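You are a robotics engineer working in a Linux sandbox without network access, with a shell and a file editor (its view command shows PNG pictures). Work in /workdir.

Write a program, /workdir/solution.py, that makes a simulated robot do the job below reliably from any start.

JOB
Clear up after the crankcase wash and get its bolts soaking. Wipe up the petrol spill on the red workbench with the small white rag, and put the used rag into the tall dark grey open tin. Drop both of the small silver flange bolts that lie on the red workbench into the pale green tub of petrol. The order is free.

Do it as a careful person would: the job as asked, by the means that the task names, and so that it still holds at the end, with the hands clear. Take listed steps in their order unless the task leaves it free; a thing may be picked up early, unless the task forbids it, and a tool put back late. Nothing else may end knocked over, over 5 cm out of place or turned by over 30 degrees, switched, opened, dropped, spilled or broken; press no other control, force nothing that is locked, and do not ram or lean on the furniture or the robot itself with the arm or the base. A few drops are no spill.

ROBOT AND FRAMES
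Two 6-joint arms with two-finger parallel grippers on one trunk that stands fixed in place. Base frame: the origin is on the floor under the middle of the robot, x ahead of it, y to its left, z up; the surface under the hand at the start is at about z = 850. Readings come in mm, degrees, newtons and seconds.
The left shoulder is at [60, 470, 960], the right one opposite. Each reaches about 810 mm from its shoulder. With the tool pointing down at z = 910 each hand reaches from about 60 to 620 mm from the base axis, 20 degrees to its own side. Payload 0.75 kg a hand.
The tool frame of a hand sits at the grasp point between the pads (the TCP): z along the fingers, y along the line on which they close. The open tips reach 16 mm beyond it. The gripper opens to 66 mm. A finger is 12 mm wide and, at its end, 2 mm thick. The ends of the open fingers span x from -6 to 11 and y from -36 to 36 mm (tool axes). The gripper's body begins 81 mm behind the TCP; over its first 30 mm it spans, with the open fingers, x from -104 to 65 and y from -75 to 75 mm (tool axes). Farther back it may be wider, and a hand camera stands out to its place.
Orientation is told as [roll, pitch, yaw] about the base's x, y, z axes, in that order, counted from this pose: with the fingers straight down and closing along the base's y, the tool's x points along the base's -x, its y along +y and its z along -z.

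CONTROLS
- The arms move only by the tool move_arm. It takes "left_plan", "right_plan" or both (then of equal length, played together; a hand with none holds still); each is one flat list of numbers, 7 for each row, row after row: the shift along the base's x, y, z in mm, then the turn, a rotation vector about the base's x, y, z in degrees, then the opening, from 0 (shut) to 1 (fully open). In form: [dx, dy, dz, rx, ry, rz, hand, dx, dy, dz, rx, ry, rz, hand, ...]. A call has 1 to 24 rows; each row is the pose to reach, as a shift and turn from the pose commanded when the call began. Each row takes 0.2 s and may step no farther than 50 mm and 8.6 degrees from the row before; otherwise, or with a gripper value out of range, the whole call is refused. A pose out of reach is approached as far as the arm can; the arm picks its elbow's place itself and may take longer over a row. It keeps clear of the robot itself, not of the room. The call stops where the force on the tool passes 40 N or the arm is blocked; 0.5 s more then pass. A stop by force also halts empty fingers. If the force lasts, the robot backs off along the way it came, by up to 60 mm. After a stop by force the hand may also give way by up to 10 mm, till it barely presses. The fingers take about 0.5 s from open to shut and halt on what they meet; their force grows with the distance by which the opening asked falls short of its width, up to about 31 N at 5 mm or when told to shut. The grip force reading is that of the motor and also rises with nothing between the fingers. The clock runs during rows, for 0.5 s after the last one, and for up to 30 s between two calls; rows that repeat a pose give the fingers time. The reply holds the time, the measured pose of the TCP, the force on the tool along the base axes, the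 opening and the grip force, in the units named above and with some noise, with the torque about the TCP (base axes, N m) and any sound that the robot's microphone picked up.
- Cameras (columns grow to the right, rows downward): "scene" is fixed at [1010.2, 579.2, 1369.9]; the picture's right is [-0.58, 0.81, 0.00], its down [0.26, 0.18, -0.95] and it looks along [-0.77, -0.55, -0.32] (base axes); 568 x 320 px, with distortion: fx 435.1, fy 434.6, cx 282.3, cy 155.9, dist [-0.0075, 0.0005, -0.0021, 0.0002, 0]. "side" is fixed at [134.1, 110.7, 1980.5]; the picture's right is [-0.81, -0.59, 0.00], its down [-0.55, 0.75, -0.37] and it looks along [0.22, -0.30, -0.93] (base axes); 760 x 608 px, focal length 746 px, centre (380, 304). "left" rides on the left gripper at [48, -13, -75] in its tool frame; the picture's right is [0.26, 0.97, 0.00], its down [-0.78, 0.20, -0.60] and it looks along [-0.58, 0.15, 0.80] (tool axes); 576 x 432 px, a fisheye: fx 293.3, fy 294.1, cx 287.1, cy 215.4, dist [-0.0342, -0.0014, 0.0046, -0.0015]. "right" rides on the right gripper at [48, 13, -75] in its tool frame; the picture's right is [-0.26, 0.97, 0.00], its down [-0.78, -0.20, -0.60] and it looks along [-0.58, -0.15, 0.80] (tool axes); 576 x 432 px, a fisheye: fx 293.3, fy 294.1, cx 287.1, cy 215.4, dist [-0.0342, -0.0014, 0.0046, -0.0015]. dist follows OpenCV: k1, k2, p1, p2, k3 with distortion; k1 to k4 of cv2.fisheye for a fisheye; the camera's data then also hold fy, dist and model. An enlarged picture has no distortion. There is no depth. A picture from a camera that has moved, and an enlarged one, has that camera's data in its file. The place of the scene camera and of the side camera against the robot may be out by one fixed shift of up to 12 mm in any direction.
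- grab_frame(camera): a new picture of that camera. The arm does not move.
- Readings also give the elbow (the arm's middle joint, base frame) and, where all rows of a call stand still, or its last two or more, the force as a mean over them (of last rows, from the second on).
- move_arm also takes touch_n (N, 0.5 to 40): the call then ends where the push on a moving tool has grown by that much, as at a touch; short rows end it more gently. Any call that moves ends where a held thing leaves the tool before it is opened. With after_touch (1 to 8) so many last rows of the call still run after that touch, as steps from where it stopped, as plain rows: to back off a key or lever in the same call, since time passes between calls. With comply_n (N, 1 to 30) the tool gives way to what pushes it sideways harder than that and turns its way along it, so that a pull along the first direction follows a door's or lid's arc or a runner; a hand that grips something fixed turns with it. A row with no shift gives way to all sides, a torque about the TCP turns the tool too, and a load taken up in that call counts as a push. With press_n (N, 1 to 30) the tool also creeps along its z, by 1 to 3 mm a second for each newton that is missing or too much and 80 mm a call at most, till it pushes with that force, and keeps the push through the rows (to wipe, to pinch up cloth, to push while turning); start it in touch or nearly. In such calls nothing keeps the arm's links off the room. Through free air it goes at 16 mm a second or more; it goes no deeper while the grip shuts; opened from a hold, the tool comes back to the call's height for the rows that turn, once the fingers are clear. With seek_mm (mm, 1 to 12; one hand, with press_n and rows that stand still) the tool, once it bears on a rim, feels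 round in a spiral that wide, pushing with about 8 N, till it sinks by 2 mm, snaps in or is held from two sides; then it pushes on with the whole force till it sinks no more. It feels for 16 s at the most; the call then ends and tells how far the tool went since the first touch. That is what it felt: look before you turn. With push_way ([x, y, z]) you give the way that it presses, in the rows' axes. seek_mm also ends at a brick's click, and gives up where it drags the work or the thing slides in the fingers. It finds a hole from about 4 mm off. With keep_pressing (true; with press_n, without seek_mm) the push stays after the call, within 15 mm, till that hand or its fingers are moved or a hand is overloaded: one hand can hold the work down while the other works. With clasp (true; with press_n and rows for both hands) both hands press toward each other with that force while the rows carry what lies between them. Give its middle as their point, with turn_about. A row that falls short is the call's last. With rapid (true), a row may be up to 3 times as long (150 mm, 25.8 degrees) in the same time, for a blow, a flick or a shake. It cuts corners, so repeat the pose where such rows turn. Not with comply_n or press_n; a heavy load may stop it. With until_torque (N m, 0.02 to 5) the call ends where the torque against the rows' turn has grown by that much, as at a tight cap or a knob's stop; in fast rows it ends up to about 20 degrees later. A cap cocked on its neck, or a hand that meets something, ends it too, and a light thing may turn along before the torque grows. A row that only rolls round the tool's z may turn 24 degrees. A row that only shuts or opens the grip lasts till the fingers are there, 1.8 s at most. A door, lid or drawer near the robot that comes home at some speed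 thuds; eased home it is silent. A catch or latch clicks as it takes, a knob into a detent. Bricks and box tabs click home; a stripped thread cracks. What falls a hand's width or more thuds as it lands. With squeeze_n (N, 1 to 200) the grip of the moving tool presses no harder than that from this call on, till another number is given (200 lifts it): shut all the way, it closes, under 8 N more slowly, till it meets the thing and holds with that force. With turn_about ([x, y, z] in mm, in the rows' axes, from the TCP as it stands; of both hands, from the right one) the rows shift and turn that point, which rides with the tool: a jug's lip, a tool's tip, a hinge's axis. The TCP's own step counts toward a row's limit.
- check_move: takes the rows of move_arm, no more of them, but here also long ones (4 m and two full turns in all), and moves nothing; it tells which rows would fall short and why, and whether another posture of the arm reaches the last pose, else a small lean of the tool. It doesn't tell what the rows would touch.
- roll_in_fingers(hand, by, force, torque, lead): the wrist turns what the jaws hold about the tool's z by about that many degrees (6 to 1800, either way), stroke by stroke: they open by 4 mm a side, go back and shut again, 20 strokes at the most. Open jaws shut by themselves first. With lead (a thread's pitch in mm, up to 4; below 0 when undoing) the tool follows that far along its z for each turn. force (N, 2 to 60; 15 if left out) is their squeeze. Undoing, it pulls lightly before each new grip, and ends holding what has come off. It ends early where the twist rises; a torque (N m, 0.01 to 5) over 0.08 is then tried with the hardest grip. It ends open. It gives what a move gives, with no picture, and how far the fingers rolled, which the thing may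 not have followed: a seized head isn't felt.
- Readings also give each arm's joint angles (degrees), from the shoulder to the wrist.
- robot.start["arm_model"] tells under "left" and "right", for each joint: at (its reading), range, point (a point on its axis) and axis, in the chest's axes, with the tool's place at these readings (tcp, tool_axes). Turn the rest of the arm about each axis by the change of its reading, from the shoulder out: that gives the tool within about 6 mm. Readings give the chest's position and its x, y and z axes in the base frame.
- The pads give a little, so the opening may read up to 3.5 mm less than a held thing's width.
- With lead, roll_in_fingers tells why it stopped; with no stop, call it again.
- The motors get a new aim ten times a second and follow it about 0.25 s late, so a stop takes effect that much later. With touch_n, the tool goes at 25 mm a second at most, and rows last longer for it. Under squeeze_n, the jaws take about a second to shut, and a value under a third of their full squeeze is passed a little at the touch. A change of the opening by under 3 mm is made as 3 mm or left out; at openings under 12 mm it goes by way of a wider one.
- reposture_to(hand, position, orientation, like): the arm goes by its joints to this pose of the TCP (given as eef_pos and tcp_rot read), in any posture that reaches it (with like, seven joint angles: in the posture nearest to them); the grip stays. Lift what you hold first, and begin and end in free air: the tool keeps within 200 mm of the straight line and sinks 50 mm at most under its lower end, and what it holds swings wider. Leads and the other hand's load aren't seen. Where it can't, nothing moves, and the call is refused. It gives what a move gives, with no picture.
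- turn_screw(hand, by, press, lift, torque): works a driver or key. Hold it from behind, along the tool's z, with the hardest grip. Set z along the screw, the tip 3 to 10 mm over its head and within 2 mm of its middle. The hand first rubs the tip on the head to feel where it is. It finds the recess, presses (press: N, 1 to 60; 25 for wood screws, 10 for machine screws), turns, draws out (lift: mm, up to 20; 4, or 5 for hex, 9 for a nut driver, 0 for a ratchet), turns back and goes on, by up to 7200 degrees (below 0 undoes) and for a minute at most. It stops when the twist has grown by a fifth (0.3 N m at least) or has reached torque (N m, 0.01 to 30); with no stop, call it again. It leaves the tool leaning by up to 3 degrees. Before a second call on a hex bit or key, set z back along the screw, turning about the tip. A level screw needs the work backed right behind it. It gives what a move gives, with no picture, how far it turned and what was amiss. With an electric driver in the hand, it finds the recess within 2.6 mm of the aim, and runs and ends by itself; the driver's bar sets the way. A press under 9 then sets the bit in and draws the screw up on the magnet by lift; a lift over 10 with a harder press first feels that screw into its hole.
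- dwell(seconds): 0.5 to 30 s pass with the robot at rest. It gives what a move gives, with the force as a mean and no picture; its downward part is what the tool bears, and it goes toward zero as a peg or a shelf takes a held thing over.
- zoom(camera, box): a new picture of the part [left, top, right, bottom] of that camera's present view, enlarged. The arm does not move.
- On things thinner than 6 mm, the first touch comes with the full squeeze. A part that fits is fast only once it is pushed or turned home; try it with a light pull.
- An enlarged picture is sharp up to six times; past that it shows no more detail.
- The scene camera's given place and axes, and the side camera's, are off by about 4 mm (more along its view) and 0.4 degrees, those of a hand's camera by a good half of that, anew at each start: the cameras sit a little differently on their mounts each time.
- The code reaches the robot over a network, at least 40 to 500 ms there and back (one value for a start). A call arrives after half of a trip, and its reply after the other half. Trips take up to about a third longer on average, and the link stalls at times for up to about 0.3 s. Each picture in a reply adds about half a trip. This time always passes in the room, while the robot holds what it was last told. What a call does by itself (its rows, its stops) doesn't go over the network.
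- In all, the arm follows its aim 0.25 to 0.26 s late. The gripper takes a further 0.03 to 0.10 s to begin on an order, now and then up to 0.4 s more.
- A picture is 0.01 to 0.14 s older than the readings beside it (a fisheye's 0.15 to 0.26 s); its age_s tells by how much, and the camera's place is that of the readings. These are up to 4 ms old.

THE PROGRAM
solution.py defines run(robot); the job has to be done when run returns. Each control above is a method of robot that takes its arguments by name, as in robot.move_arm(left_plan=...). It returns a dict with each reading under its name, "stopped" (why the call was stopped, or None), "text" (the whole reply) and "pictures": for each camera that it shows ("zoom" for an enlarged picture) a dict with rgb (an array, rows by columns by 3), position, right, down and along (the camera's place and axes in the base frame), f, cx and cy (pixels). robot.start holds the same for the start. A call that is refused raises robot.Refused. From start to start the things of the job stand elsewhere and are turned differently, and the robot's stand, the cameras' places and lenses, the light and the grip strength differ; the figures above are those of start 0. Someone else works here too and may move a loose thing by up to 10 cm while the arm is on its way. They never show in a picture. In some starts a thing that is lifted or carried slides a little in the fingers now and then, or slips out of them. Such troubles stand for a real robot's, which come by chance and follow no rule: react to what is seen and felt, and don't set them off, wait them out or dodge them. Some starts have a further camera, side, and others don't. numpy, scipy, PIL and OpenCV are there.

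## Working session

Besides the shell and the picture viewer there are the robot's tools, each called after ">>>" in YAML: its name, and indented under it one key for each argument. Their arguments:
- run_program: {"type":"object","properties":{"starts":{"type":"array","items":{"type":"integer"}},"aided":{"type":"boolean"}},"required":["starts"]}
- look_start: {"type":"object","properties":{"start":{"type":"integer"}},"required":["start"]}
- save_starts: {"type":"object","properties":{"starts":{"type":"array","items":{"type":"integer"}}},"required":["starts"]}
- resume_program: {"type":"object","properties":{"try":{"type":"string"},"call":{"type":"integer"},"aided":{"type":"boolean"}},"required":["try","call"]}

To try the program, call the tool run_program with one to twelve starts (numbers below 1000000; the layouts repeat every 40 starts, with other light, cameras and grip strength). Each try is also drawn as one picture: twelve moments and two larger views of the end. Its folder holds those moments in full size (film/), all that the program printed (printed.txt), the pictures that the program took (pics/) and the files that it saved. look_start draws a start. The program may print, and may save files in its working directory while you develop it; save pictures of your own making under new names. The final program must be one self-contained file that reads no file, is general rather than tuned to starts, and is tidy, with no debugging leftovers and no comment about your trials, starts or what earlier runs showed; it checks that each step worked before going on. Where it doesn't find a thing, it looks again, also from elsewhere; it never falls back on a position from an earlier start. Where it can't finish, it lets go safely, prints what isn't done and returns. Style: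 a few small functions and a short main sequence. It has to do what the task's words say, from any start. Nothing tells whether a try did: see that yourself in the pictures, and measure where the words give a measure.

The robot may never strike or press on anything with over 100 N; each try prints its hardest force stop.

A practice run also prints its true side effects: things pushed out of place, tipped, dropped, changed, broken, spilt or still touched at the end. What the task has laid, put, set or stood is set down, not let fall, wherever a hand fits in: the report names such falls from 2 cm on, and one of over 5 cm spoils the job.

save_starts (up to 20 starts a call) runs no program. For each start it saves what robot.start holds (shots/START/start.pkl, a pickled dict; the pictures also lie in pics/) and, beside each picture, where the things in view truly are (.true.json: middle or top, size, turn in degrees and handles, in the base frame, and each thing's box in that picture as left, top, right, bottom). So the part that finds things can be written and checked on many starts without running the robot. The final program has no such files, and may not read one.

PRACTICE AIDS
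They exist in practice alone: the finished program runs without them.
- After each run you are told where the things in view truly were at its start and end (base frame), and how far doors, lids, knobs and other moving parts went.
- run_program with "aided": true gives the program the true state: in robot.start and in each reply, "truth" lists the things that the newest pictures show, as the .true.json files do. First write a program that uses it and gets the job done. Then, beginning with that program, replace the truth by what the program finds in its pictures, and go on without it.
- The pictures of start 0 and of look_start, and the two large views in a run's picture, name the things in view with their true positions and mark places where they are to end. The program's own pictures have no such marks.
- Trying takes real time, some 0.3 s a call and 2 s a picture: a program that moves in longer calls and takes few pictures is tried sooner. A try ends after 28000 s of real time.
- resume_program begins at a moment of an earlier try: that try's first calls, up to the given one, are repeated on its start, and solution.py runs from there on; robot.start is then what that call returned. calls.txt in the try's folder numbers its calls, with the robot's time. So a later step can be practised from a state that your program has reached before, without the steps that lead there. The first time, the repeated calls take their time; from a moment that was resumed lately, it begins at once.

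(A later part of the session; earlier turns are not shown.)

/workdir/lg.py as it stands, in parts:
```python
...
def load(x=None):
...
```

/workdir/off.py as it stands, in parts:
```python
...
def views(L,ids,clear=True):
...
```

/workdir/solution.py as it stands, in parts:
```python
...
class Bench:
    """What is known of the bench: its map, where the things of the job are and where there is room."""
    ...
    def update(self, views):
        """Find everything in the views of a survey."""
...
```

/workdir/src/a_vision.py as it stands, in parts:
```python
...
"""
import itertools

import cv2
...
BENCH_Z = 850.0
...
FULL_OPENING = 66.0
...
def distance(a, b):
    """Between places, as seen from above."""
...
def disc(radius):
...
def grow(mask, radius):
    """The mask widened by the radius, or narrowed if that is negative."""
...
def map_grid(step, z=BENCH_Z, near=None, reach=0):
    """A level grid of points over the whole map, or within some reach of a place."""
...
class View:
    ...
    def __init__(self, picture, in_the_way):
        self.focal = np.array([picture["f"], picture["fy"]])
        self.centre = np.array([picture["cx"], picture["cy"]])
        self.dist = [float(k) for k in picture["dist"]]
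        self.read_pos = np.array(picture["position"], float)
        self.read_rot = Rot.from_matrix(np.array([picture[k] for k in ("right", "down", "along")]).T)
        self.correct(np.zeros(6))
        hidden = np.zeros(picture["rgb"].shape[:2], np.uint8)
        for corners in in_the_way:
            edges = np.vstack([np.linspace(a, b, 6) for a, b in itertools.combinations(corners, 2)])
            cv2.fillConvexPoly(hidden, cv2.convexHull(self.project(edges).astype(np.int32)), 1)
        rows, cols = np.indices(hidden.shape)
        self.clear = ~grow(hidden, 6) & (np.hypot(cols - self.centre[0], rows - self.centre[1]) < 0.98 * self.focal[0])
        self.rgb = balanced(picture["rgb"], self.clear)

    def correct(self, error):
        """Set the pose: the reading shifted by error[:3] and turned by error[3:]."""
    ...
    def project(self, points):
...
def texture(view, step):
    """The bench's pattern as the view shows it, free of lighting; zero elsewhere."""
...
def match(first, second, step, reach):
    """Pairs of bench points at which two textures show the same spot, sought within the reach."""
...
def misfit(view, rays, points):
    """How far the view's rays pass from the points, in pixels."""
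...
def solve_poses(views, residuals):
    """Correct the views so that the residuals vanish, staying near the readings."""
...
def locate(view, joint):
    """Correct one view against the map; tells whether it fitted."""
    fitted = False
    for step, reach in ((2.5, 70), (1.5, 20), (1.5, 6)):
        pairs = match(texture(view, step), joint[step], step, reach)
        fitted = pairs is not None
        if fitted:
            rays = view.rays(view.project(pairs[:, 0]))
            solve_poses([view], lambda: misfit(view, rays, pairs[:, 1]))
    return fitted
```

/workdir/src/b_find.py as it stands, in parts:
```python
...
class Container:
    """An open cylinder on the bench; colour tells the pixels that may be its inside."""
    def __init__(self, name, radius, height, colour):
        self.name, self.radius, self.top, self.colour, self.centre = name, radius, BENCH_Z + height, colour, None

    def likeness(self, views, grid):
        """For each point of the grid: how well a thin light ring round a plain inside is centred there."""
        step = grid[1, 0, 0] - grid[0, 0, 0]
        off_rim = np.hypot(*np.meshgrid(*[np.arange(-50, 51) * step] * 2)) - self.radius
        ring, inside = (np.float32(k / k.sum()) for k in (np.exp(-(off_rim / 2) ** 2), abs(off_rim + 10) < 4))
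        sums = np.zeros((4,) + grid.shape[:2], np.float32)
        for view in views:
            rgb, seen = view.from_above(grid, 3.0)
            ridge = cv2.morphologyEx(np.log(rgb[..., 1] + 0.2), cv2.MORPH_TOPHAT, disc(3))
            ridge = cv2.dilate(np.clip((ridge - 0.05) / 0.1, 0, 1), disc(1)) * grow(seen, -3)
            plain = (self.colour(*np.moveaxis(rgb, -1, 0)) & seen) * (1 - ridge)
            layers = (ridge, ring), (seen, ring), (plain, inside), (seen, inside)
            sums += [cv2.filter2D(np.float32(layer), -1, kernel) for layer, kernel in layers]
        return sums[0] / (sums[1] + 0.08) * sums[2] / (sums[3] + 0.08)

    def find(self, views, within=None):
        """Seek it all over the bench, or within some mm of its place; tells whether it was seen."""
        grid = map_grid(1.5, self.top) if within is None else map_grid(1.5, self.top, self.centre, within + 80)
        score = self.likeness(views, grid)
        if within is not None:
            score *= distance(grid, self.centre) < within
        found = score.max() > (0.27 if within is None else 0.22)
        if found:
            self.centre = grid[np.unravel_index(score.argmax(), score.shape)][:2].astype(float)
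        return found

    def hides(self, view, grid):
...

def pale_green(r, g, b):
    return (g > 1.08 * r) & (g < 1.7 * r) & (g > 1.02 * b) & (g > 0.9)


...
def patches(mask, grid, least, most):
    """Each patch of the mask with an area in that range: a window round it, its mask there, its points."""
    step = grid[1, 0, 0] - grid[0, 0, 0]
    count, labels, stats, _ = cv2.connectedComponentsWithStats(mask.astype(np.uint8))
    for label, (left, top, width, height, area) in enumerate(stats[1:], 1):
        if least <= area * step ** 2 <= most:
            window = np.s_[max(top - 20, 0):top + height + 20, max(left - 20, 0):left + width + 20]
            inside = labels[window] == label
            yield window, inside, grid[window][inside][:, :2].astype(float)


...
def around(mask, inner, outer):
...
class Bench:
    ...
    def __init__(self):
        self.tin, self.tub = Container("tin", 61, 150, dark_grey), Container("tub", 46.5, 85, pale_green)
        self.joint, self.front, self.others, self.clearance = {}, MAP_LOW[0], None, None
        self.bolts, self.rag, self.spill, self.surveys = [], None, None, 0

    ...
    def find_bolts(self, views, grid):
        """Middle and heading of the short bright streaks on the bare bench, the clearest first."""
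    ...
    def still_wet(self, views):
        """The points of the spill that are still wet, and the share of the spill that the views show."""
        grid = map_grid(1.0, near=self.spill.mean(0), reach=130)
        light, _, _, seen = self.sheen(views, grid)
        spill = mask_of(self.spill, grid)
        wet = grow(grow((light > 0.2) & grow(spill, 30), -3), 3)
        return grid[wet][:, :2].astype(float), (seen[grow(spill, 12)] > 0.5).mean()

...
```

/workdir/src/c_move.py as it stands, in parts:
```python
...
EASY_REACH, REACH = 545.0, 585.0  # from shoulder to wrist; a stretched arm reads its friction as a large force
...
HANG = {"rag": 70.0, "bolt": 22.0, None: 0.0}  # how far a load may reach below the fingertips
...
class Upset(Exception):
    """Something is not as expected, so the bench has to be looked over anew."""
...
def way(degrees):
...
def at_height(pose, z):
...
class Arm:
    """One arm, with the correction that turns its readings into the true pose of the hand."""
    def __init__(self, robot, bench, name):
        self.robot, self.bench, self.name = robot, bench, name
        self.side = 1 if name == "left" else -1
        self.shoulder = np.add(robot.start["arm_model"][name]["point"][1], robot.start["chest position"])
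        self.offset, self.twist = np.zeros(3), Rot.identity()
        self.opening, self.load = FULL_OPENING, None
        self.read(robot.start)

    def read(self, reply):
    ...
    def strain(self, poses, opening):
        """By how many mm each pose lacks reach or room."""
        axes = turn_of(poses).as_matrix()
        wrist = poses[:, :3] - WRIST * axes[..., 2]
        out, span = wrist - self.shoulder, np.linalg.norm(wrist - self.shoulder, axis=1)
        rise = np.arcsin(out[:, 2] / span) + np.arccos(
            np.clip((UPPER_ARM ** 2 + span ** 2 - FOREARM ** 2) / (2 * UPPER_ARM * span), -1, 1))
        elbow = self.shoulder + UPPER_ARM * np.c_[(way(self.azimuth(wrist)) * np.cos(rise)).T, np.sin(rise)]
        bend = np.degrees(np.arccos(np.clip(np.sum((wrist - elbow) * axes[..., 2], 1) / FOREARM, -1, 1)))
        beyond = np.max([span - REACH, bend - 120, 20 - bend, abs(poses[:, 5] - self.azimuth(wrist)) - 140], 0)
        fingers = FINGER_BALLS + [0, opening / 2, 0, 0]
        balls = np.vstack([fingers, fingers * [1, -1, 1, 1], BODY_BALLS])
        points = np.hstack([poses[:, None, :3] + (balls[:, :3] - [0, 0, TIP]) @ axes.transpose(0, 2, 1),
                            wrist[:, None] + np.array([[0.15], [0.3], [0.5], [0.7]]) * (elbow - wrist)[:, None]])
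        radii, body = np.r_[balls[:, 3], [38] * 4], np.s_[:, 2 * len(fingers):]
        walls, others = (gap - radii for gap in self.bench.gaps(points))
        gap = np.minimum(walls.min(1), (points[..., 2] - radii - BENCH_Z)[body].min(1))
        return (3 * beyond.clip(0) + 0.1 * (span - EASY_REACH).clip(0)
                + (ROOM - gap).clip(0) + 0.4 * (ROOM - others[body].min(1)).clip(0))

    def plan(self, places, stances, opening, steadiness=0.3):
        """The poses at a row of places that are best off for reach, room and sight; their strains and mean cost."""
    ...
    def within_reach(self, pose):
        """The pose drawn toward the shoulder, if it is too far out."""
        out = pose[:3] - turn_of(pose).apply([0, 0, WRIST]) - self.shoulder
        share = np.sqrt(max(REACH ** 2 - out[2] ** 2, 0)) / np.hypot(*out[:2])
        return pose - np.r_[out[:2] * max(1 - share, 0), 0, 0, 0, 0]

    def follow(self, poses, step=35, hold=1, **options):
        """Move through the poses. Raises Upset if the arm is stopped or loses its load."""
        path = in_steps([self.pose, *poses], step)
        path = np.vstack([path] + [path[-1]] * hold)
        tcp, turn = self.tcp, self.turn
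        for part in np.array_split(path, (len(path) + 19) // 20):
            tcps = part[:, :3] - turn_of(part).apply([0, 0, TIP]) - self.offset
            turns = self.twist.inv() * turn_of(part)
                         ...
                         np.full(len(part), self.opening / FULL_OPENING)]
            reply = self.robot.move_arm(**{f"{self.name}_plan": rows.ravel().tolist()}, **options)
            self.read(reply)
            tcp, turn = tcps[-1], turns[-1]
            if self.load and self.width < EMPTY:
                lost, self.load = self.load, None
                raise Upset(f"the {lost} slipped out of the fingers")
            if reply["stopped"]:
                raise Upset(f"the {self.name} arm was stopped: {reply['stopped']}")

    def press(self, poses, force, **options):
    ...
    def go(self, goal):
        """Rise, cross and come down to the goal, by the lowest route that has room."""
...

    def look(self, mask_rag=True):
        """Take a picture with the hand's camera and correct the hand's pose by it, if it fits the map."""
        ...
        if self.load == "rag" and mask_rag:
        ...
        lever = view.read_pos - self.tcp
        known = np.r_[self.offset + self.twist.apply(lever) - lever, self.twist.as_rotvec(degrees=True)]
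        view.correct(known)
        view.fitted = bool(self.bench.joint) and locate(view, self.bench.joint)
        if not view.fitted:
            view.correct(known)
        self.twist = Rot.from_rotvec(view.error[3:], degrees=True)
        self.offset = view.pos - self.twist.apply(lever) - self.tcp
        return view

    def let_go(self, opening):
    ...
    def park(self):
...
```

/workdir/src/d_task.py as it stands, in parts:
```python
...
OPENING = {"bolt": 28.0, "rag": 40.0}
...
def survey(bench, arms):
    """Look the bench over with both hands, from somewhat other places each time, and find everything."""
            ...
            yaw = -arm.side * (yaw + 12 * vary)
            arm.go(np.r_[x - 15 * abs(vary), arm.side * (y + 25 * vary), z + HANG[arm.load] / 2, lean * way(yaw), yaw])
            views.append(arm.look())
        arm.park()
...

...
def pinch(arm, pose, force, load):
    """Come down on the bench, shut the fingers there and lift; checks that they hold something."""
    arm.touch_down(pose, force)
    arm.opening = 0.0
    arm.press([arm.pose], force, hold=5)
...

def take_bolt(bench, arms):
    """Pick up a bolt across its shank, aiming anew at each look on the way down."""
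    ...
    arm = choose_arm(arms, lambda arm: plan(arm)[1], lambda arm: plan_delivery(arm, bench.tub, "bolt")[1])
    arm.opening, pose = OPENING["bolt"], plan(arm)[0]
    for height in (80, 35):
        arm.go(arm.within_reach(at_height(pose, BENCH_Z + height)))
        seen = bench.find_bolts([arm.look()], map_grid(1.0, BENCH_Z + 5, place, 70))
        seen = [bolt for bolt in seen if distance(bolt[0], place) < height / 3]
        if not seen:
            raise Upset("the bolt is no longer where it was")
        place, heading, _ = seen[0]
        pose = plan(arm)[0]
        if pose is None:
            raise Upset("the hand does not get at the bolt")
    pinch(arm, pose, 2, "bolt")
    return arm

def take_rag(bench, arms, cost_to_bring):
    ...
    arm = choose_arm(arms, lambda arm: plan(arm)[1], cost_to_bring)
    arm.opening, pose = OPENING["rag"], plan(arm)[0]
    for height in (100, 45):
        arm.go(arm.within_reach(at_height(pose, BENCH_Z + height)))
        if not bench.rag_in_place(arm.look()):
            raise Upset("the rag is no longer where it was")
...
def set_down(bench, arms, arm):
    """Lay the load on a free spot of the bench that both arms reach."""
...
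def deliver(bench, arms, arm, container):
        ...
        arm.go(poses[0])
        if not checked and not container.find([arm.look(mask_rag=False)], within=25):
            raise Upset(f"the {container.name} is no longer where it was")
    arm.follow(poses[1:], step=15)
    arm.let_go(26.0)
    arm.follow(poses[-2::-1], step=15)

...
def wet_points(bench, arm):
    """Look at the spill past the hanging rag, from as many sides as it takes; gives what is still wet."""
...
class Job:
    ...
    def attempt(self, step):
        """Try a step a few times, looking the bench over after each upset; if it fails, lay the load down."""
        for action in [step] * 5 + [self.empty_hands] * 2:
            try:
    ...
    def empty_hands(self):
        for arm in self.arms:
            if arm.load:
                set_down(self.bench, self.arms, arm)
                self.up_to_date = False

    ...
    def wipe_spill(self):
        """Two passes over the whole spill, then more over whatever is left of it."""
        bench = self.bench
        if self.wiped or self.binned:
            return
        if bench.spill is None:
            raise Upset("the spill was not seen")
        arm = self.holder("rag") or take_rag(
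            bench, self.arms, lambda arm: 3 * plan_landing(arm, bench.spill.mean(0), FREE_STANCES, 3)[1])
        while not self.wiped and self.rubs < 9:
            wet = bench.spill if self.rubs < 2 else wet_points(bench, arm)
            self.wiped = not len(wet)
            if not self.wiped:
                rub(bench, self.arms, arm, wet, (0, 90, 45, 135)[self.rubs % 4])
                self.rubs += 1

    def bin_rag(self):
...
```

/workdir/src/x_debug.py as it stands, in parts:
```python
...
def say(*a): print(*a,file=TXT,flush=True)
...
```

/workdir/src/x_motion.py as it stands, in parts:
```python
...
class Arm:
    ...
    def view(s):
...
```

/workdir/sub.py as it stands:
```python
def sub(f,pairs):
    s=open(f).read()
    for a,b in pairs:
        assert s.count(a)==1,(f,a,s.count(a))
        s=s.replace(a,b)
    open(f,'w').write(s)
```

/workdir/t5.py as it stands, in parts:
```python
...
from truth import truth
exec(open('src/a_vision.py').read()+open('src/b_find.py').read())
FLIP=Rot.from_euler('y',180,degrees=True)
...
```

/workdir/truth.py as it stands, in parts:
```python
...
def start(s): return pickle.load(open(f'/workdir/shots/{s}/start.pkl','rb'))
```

```bash
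cd /workdir && cp -r src src_v11 && python3 - <<'E'
from sub import sub
sub('src/a_vision.py',[("""        self.correct(np.zeros(6))
        hidden""","""        self.fitted = False  # to the map
        self.correct(np.zeros(6))
        hidden"""),
('''    """Correct one view against the map; tells whether it fitted."""
    fitted = False
    for step, reach in ((2.5, 70), (1.5, 20), (1.5, 6)):
        pairs = match(texture(view, step), joint[step], step, reach)
        fitted = pairs is not None
        if fitted:
            rays = view.rays(view.project(pairs[:, 0]))
            solve_poses([view], lambda: misfit(view, rays, pairs[:, 1]))
    return fitted
''','''    """Correct one view against the map; it stays as it was if it doesn't fit."""
    before = view.error
    for step, reach in ((2.5, 70), (1.5, 20), (1.5, 6)):
        pairs = match(texture(view, step), joint[step], step, reach)
        view.fitted = pairs is not None
        if view.fitted:
            rays = view.rays(view.project(pairs[:, 0]))
            solve_poses([view], lambda: misfit(view, rays, pairs[:, 1]))
    if not view.fitted:
        view.correct(before)
''')])
sub('src/b_find.py',[("""        self.name, self.radius, self.top, self.colour, self.centre = name, radius, BENCH_Z + height, colour, None
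""","""        self.name, self.radius, self.top, self.colour = name, radius, BENCH_Z + height, colour
        self.centre = self.doubted = None
"""),
("""            ridge = cv2.morphologyEx(np.log(rgb[..., 1] + 0.2), cv2.MORPH_TOPHAT, disc(3))
            ridge = cv2.dilate(np.clip((ridge - 0.05) / 0.1, 0, 1), disc(1)) * grow(seen, -3)
            plain = (self.colour(*np.moveaxis(rgb, -1, 0)) & seen) * (1 - ridge)
            layers = (ridge, ring), (seen, ring), (plain, inside), (seen, inside)
""","""            coloured = self.colour(*np.moveaxis(rgb, -1, 0))
            ridge = cv2.morphologyEx(np.log(rgb[..., 1] + 0.2), cv2.MORPH_TOPHAT, disc(3))
            edge = around(grow(grow(coloured & (rgb[..., 1] > 1.1), -2), 2), -1, 0)
            rim = cv2.dilate(np.clip((ridge - 0.05) / 0.1, edge, 1), disc(1)) * grow(seen, -3)
            layers = (rim, ring), (seen, ring), ((coloured & seen) * (1 - rim), inside), (seen, inside)
"""),
("how well a thin light ring round a plain inside is centred there","how well a light rim round a plain inside is centred there"),
('''        found = score.max() > (0.27 if within is None else 0.22)
        if found:
            self.centre = grid[np.unravel_index(score.argmax(), score.shape)][:2].astype(float)
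        return found
''','''        found = score.max() > 0.27
        if found:
            self.centre = grid[np.unravel_index(score.argmax(), score.shape)][:2].astype(float)
        return found

    def in_place(self, view):
        """Whether the close view shows it at its place, or a survey has found it there again since that was in doubt."""
        if self.find([view], within=25):
            return True
        doubted, self.doubted = self.doubted, self.centre
        return doubted is not None and distance(doubted, self.centre) < 10
'''),
('''def pale_green(r, g, b):
    return (g > 1.08 * r) & (g < 1.7 * r) & (g > 1.02 * b) & (g > 0.9)
''','''def pale_green_or_amber(r, g, b):
    return (g > 1.08 * r) & (g < 1.7 * r) & (g > 1.02 * b) & (g > 0.9) | (r > 1.5 * g) & (b < 0.72 * g)
'''),
('''Container("tub", 46.5, 85, pale_green)''','''Container("tub", 46.5, 85, pale_green_or_amber)'''),
("    count, labels, stats, _ =","    _, labels, stats, _ ="),
("(light > 0.2) & grow(spill, 30)","(light > 0.2) & grow(spill, 15)"),
])
sub('src/c_move.py',[("        self.opening, self.load = FULL_OPENING, None\n","        self.opening, self.load, self.reach = FULL_OPENING, None, REACH\n"),
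("[span - REACH, bend","[span - self.reach, bend"),
("np.sqrt(max(REACH ** 2 - out[2] ** 2, 0))","np.sqrt(max(self.reach ** 2 - out[2] ** 2, 0))"),
("""            if reply["stopped"]:
""","""            if reply["stopped"]:
                self.reach = max(self.reach - 15, EASY_REACH)
"""),
("""        known = np.r_[self.offset + self.twist.apply(lever) - lever, self.twist.as_rotvec(degrees=True)]
        view.correct(known)
        view.fitted = bool(self.bench.joint) and locate(view, self.bench.joint)
        if not view.fitted:
            view.correct(known)
""","""        view.correct(np.r_[self.offset + self.twist.apply(lever) - lever, self.twist.as_rotvec(degrees=True)])
        if self.bench.joint:
            locate(view, self.bench.joint)
"""),
("""    def look(self, mask_rag=True):""","""    def hover(self, pose, height):
        \"\"\"Go above the pose, with the fingers as far open and out of the picture as there is room for.\"\"\"
        above = self.within_reach(at_height(pose, BENCH_Z + height))
        self.opening = min((FULL_OPENING, 52.0, 40.0, 28.0), key=lambda width: self.strain(above[None], width)[0] // 5)
        self.go(above)

    def look(self, mask_rag=True):"""),
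])
sub('src/d_task.py',[("""            arm.go(np.r_[x - 15 * abs(vary), arm.side * (y + 25 * vary), z + HANG[arm.load] / 2, lean * way(yaw), yaw])
""","""            place = x - 15 * abs(vary), arm.side * (y + 25 * vary), z + HANG[arm.load] / 2
            arm.go(arm.within_reach(np.r_[place, lean * way(yaw), yaw]))
"""),
('''    """Come down on the bench, shut the fingers there and lift; checks that they hold something."""
''','''    """Come down on the bench, shut the fingers there and lift; checks that they hold something."""
    arm.opening = OPENING[load]
'''),
("""    arm.opening, pose = OPENING["bolt"], plan(arm)[0]
    for height in (80, 35):
        arm.go(arm.within_reach(at_height(pose, BENCH_Z + height)))
        seen = bench.find_bolts([arm.look()], map_grid(1.0, BENCH_Z + 5, place, 70))
        seen = [bolt for bolt in seen if distance(bolt[0], place) < height / 3]
        if not seen:
            raise Upset("the bolt is no longer where it was")
        place, heading, _ = seen[0]
        pose = plan(arm)[0]
""","""    pose = plan(arm)[0]
    for height in (80, 35):
        place, heading, _ = sight_bolt(bench, arm, pose, height)
        pose = plan(arm)[0]
"""),
('''def take_bolt(bench, arms):''','''def sight_bolt(bench, arm, pose, height):
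    """The bolt under the pose as seen from that height; a second look is better aimed than the first."""
    for _ in range(2):
        arm.hover(pose, height)
        for bolt in bench.find_bolts([arm.look()], map_grid(1.0, BENCH_Z + 5, pose, 70)):
            if distance(bolt[0], pose) < height / 3:
                return bolt
    raise Upset("the bolt is no longer where it was")


def take_bolt(bench, arms):'''),
("""    arm.opening, pose = OPENING["rag"], plan(arm)[0]
    for height in (100, 45):
        arm.go(arm.within_reach(at_height(pose, BENCH_Z + height)))
""","""    pose = plan(arm)[0]
    for height in (100, 45):
        arm.hover(pose, height)
"""),
("""not container.find([arm.look(mask_rag=False)], within=25):""","""not container.in_place(arm.look(mask_rag=False)):"""),
("""    arm.follow(poses[1:], step=15)
    arm.let_go(26.0)
""","""    arm.load = None  # from here on it can only fall into the container
    arm.follow(poses[1:], step=15)
    arm.let_go(26.0)
"""),
("""        while not self.wiped and self.rubs < 9:
            wet = bench.spill if self.rubs < 2 else wet_points(bench, arm)
            self.wiped = not len(wet)
""","""        wet = bench.spill
        while not self.wiped and self.rubs < 12:
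            if self.rubs >= 2:
                before, wet = len(wet), wet_points(bench, arm)
                self.wiped = not len(wet) or 0.7 * before < len(wet) < 200  # a speck that stays is a mark in the top
"""),
("[step] * 5 +","[step] * 6 +"),
])
E
grep -n "review" -A5 src/d_task.py | head -20
cat > src/x_hook.py <<'E'
SCEN={(418,-453):'A',(465,-339):'B',(368,-9):'C',(338,-29):'D',(422,-401):'F',(399,-334):'G',(420,-396):'I',(462,-441):'J',(454,-45):'K',(413,-365):'L'}
H=dict(s='',done=set(),rubs=0,phase='')
def once(k):
    if k in H['done']: return False
    H['done'].add(k);say('   HOOK',H['s'],k);return True
def slip(arm):
    o=arm.robot.move_arm(**{arm.name+'_plan':[0,0,0,0,0,0,.3]*6+[0,0,0,0,0,0,0]*5});arm.read(o)
def before(owner,name,pre):
    g=owner[name] if isinstance(owner,dict) else getattr(owner,name)
    def f(*a,**k): pre(*a,**k);return g(*a,**k)
    if isinstance(owner,dict): owner[name]=f
    else: setattr(owner,name,f)
def _init(job,robot):
    for t in robot.start.get('truth',[]):
        if 'tin' in t['name']:
            for k,v in SCEN.items():
                if distance(k,t['centre'])<2.5: H['s']=v
before(Job,'__init__',_init)
def _rub(*a): H['rubs']+=1;H['phase']='rub';H['n']=0
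before(globals(),'rub',_rub)
def _deliver(bench,arms,arm,c):
    H['phase']=c.name;H['n']=0;s=H['s']
    if s=='F' and c.name=='tub' and 'slip' in H['done'] and once('shift tub'): c.centre=c.centre+[-40,-45]
    if s=='G' and c.name=='tin' and once('shift tin'): c.centre=c.centre+[-40,50]
before(globals(),'deliver',_deliver)
def _bolt(bench,arms):
    H['phase']=''
    if H['s']=='G' and once('shift bolt'): b=bench.bolts[0];bench.bolts[0]=(b[0]+[30,-45],b[1],b[2])
before(globals(),'take_bolt',_bolt)
def _rag(bench,arms,c):
    H['phase']=''
    if H['s']=='G' and once('shift rag'): bench.rag=bench.rag+[-50,-20]
before(globals(),'take_rag',_rag)
_pinch=pinch
def pinch(arm,pose,force,load):
    if H['s']=='I' and load=='rag' and once('edge'): pose=pose+[-38,-12,0,0,0,0]
    _pinch(arm,pose,force,load)
    if H['s']=='K' and load=='bolt' and once('slip'): slip(arm)
    if H['s']=='B' and load=='rag' and once('slip'): slip(arm)
_f=Arm.follow
def follow(arm,poses,*a,**k):
    s,ph=H['s'],H['phase'];H['n']=H.get('n',0)+1
    half=(s=='L' and ph=='tin' or s=='F' and ph=='tub') and len(poses)==2 and arm.load
    if half and once('slip'): _f(arm,[(arm.pose+poses[0])/2]);slip(arm)
    _f(arm,poses,*a,**k)
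    if arm.load=='rag':
        if s=='A' and H['rubs']==2 and H['n']==1 and once('slip'): slip(arm)
        if s=='C' and ph=='tin' and H['n']==1 and once('slip'): slip(arm)
        if s=='D' and len(poses)>10 and once('slip'): slip(arm)
Arm.follow=follow
def _wet(bench,arm):
    if H['s']=='J' and once('slip'): slip(arm)
before(globals(),'wet_points',_wet)
E
cat > build.sh <<'E'
cd /workdir; cat src/a_vision.py src/b_find.py src/c_move.py src/d_task.py > final.py
if [ "$1" = final ]; then cp final.py solution.py
elif [ "$1" = hook ]; then (cat final.py; sed '/^#HOOK/r src/x_hook.py' src/x_debug.py) > solution.py
else cat final.py src/x_debug.py > solution.py; fi
E
bash build.sh hook; cat fake.py | head -50
```

```text
266:    def review(self):
267-        """Whatever still lies on the bench is not done, whatever the fingers felt."""
268-        self.soaked = min(self.soaked, max(2 - sum(score > 0.42 for _, _, score in self.bench.bolts), 0))
269-        self.binned &= self.bench.rag is None
270-
271-    def finish(self):
--
283:        for step in (job.soak_bolts, job.wipe_spill, job.bin_rag, job.review):
284-            job.attempt(step)
285-        if job.soaked == 2 and job.binned:
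286-            break
287-    job.finish()
# offline planner check with true places
import sys,time
from truth import *
exec(open('final.py').read())
class R: pass
Arm.park=lambda s:None
for s in range(20):
    T=truth(s);r=R();r.start=start(s);b=Bench();t=time.time()
    b.tin.centre=np.array(T['waste petrol tin']['centre'][:2]);b.tub.centre=np.array(T['pale green tub']['centre'][:2])
    arms=[Arm(r,b,n) for n in('right','left')];o=[]
    f=lambda p:'None' if p is None else str(np.round(p[2:]).astype(int).tolist()).replace(' ','')
    for n in T:
        if 'bolt' in n:
            p=np.array(T[n]['centre'][:2]);pl=lambda a:plan_landing(a,p,level_stances(T[n]['yaw']+np.arange(-360,361,180),(0,-6,6)),28);a=choose_arm(arms,lambda a:pl(a)[1],lambda a:plan_delivery(a,b.tub,'bolt')[1])
            g=pl(a)[0];d=plan_delivery(a,b.tub,'bolt')[0];o.append(f"B {a.name[0]} {f(g)} {'RELAY' if d is None else f(d[-1])}")
    p=np.array(T['white rag']['centre'][:2]);a=arms[int(p[1]>50)]
    d=plan_delivery(a,b.tin,'rag')[0];o.append(f"R {[round(plan_landing(a,p-n*11*way(a.azimuth(p)),RAG_STANCES,40)[1],1) for n in range(3)]} {'RELAY' if d is None else f(d[-1])}".replace('np.float64',''))
    print(s,' | '.join(o))
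```

```bash
cd /workdir && python3 - <<'E'
from sub import sub
sub('src/a_vision.py',[("import itertools\n","import contextlib\nimport itertools\n")])
sub('src/c_move.py',[("""            reply = self.robot.move_arm(**{f"{self.name}_plan": rows.ravel().tolist()}, **options)
""","""            try:
                reply = self.robot.move_arm(**{f"{self.name}_plan": rows.ravel().tolist()}, **options)
            except self.robot.Refused as refusal:
                raise Upset(f"a move was refused: {refusal}") from refusal
""")])
sub('src/d_task.py',[("""    arm.load = None  # from here on it can only fall into the container
    arm.follow(poses[1:], step=15)
""","""    try:
        arm.follow(poses[1:], step=15)
    except Upset:
        if arm.load:  # else it has slipped out over the container's mouth, which is as good
            raise
"""),
("""        for action in [step] * 6 + [self.empty_hands] * 2:
            try:
                if not self.up_to_date:
                    survey(self.bench, self.arms)
                    self.up_to_date = True
                return action()
            except Upset as upset:
                print(f"Looking again: {upset}.")
                self.up_to_date = False

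    def empty_hands(self):
        for arm in self.arms:
            if arm.load:
                set_down(self.bench, self.arms, arm)
                self.up_to_date = False
""","""        for _ in range(6):
            try:
                if not self.up_to_date:
                    survey(self.bench, self.arms)
                    self.up_to_date = True
                return step()
            except Upset as upset:
                print(f"Looking again: {upset}.")
                self.up_to_date = False
        for arm in self.arms * 2:
            if arm.load:
                with contextlib.suppress(Upset):
                    set_down(self.bench, self.arms, arm)
"""),
("""        self.soaked = min(self.soaked, max(2 - sum(score > 0.42 for _, _, score in self.bench.bolts), 0))
        self.binned &= self.bench.rag is None
""","""        bench = self.bench
        self.soaked = min(self.soaked, max(2 - sum(score > 0.42 for _, _, score in bench.bolts), 0))
        if bench.rag is not None and distance(bench.rag.mean(0), bench.tin.centre) < 200:
            self.binned = False
"""),
("""        for arm in self.arms:
            arm.park()
        left =""","""        for arm in self.arms:
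            with contextlib.suppress(Upset):
                arm.park()
        left =""")])
E
bash build.sh hook; python3 -c "
import ast;ast.parse(open('/workdir/solution.py').read())" && python3 fake.py | head -3 && cat > t15.py <<'E'
from off import *
L=load('17');b=Bench();b.joint=L['bench']['joint']
for k in range(3):
    vs=views(L,L['surveys'][k]);b.update(vs);print(b.tin.centre,b.tub.centre,b.bolts)
v,=views(L,[36]);locate(v,b.joint);print(v.fitted,v.error,b.tub.in_place(v))
E
python3 t15.py
```

```text
0 B r [850,-2,-4,64] [915,-12,-21,60] | B r [850,-3,5,27] [915,-12,-21,60] | R [(6.2), (5.2), (4.5)] [950,0,0,30]
1 B l [850,0,0,-53] [915,-6,10,-60] | B l [850,1,8,-150] [915,-6,10,-60] | R [(7.4), (6.4), (5.7)] [950,0,0,0]
2 B l [850,-12,10,-18] [915,0,0,-60] | B l [850,1,35,78] [915,0,0,-60] | R [(9.5), (8.3), (7.6)] [950,0,0,30]
[401. -46.] [320.  276.5] [(array([298.7572885 , 192.07839938]), np.float64(127.37175120063941), np.float64(0.541480445076795)), (array([335.4971091 , 356.21093639]), np.float64(-179.21480474997833), np.float64(0.5257309684538126))]
[401. -46.] [321.5 278. ] [(array([299.15201576, 191.61788411]), np.float64(127.79260927448564), np.float64(0.5318698752007129)), (array([335.49999618, 356.01372354]), np.float64(-179.98406781143476), np.float64(0.4991147961932154))]
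[401. -46.] [321.5 278. ] [(array([299.04992644, 192.04073005]), np.float64(129.2076038959336), np.float64(0.5388196411136491)), (array([335.52065281, 356.18848486]), np.float64(-178.54215513080044), np.float64(0.5060746139088621))]
True [3.08009045 1.494294   0.34568229 1.11127215 2.12946078 0.51927685] True
```

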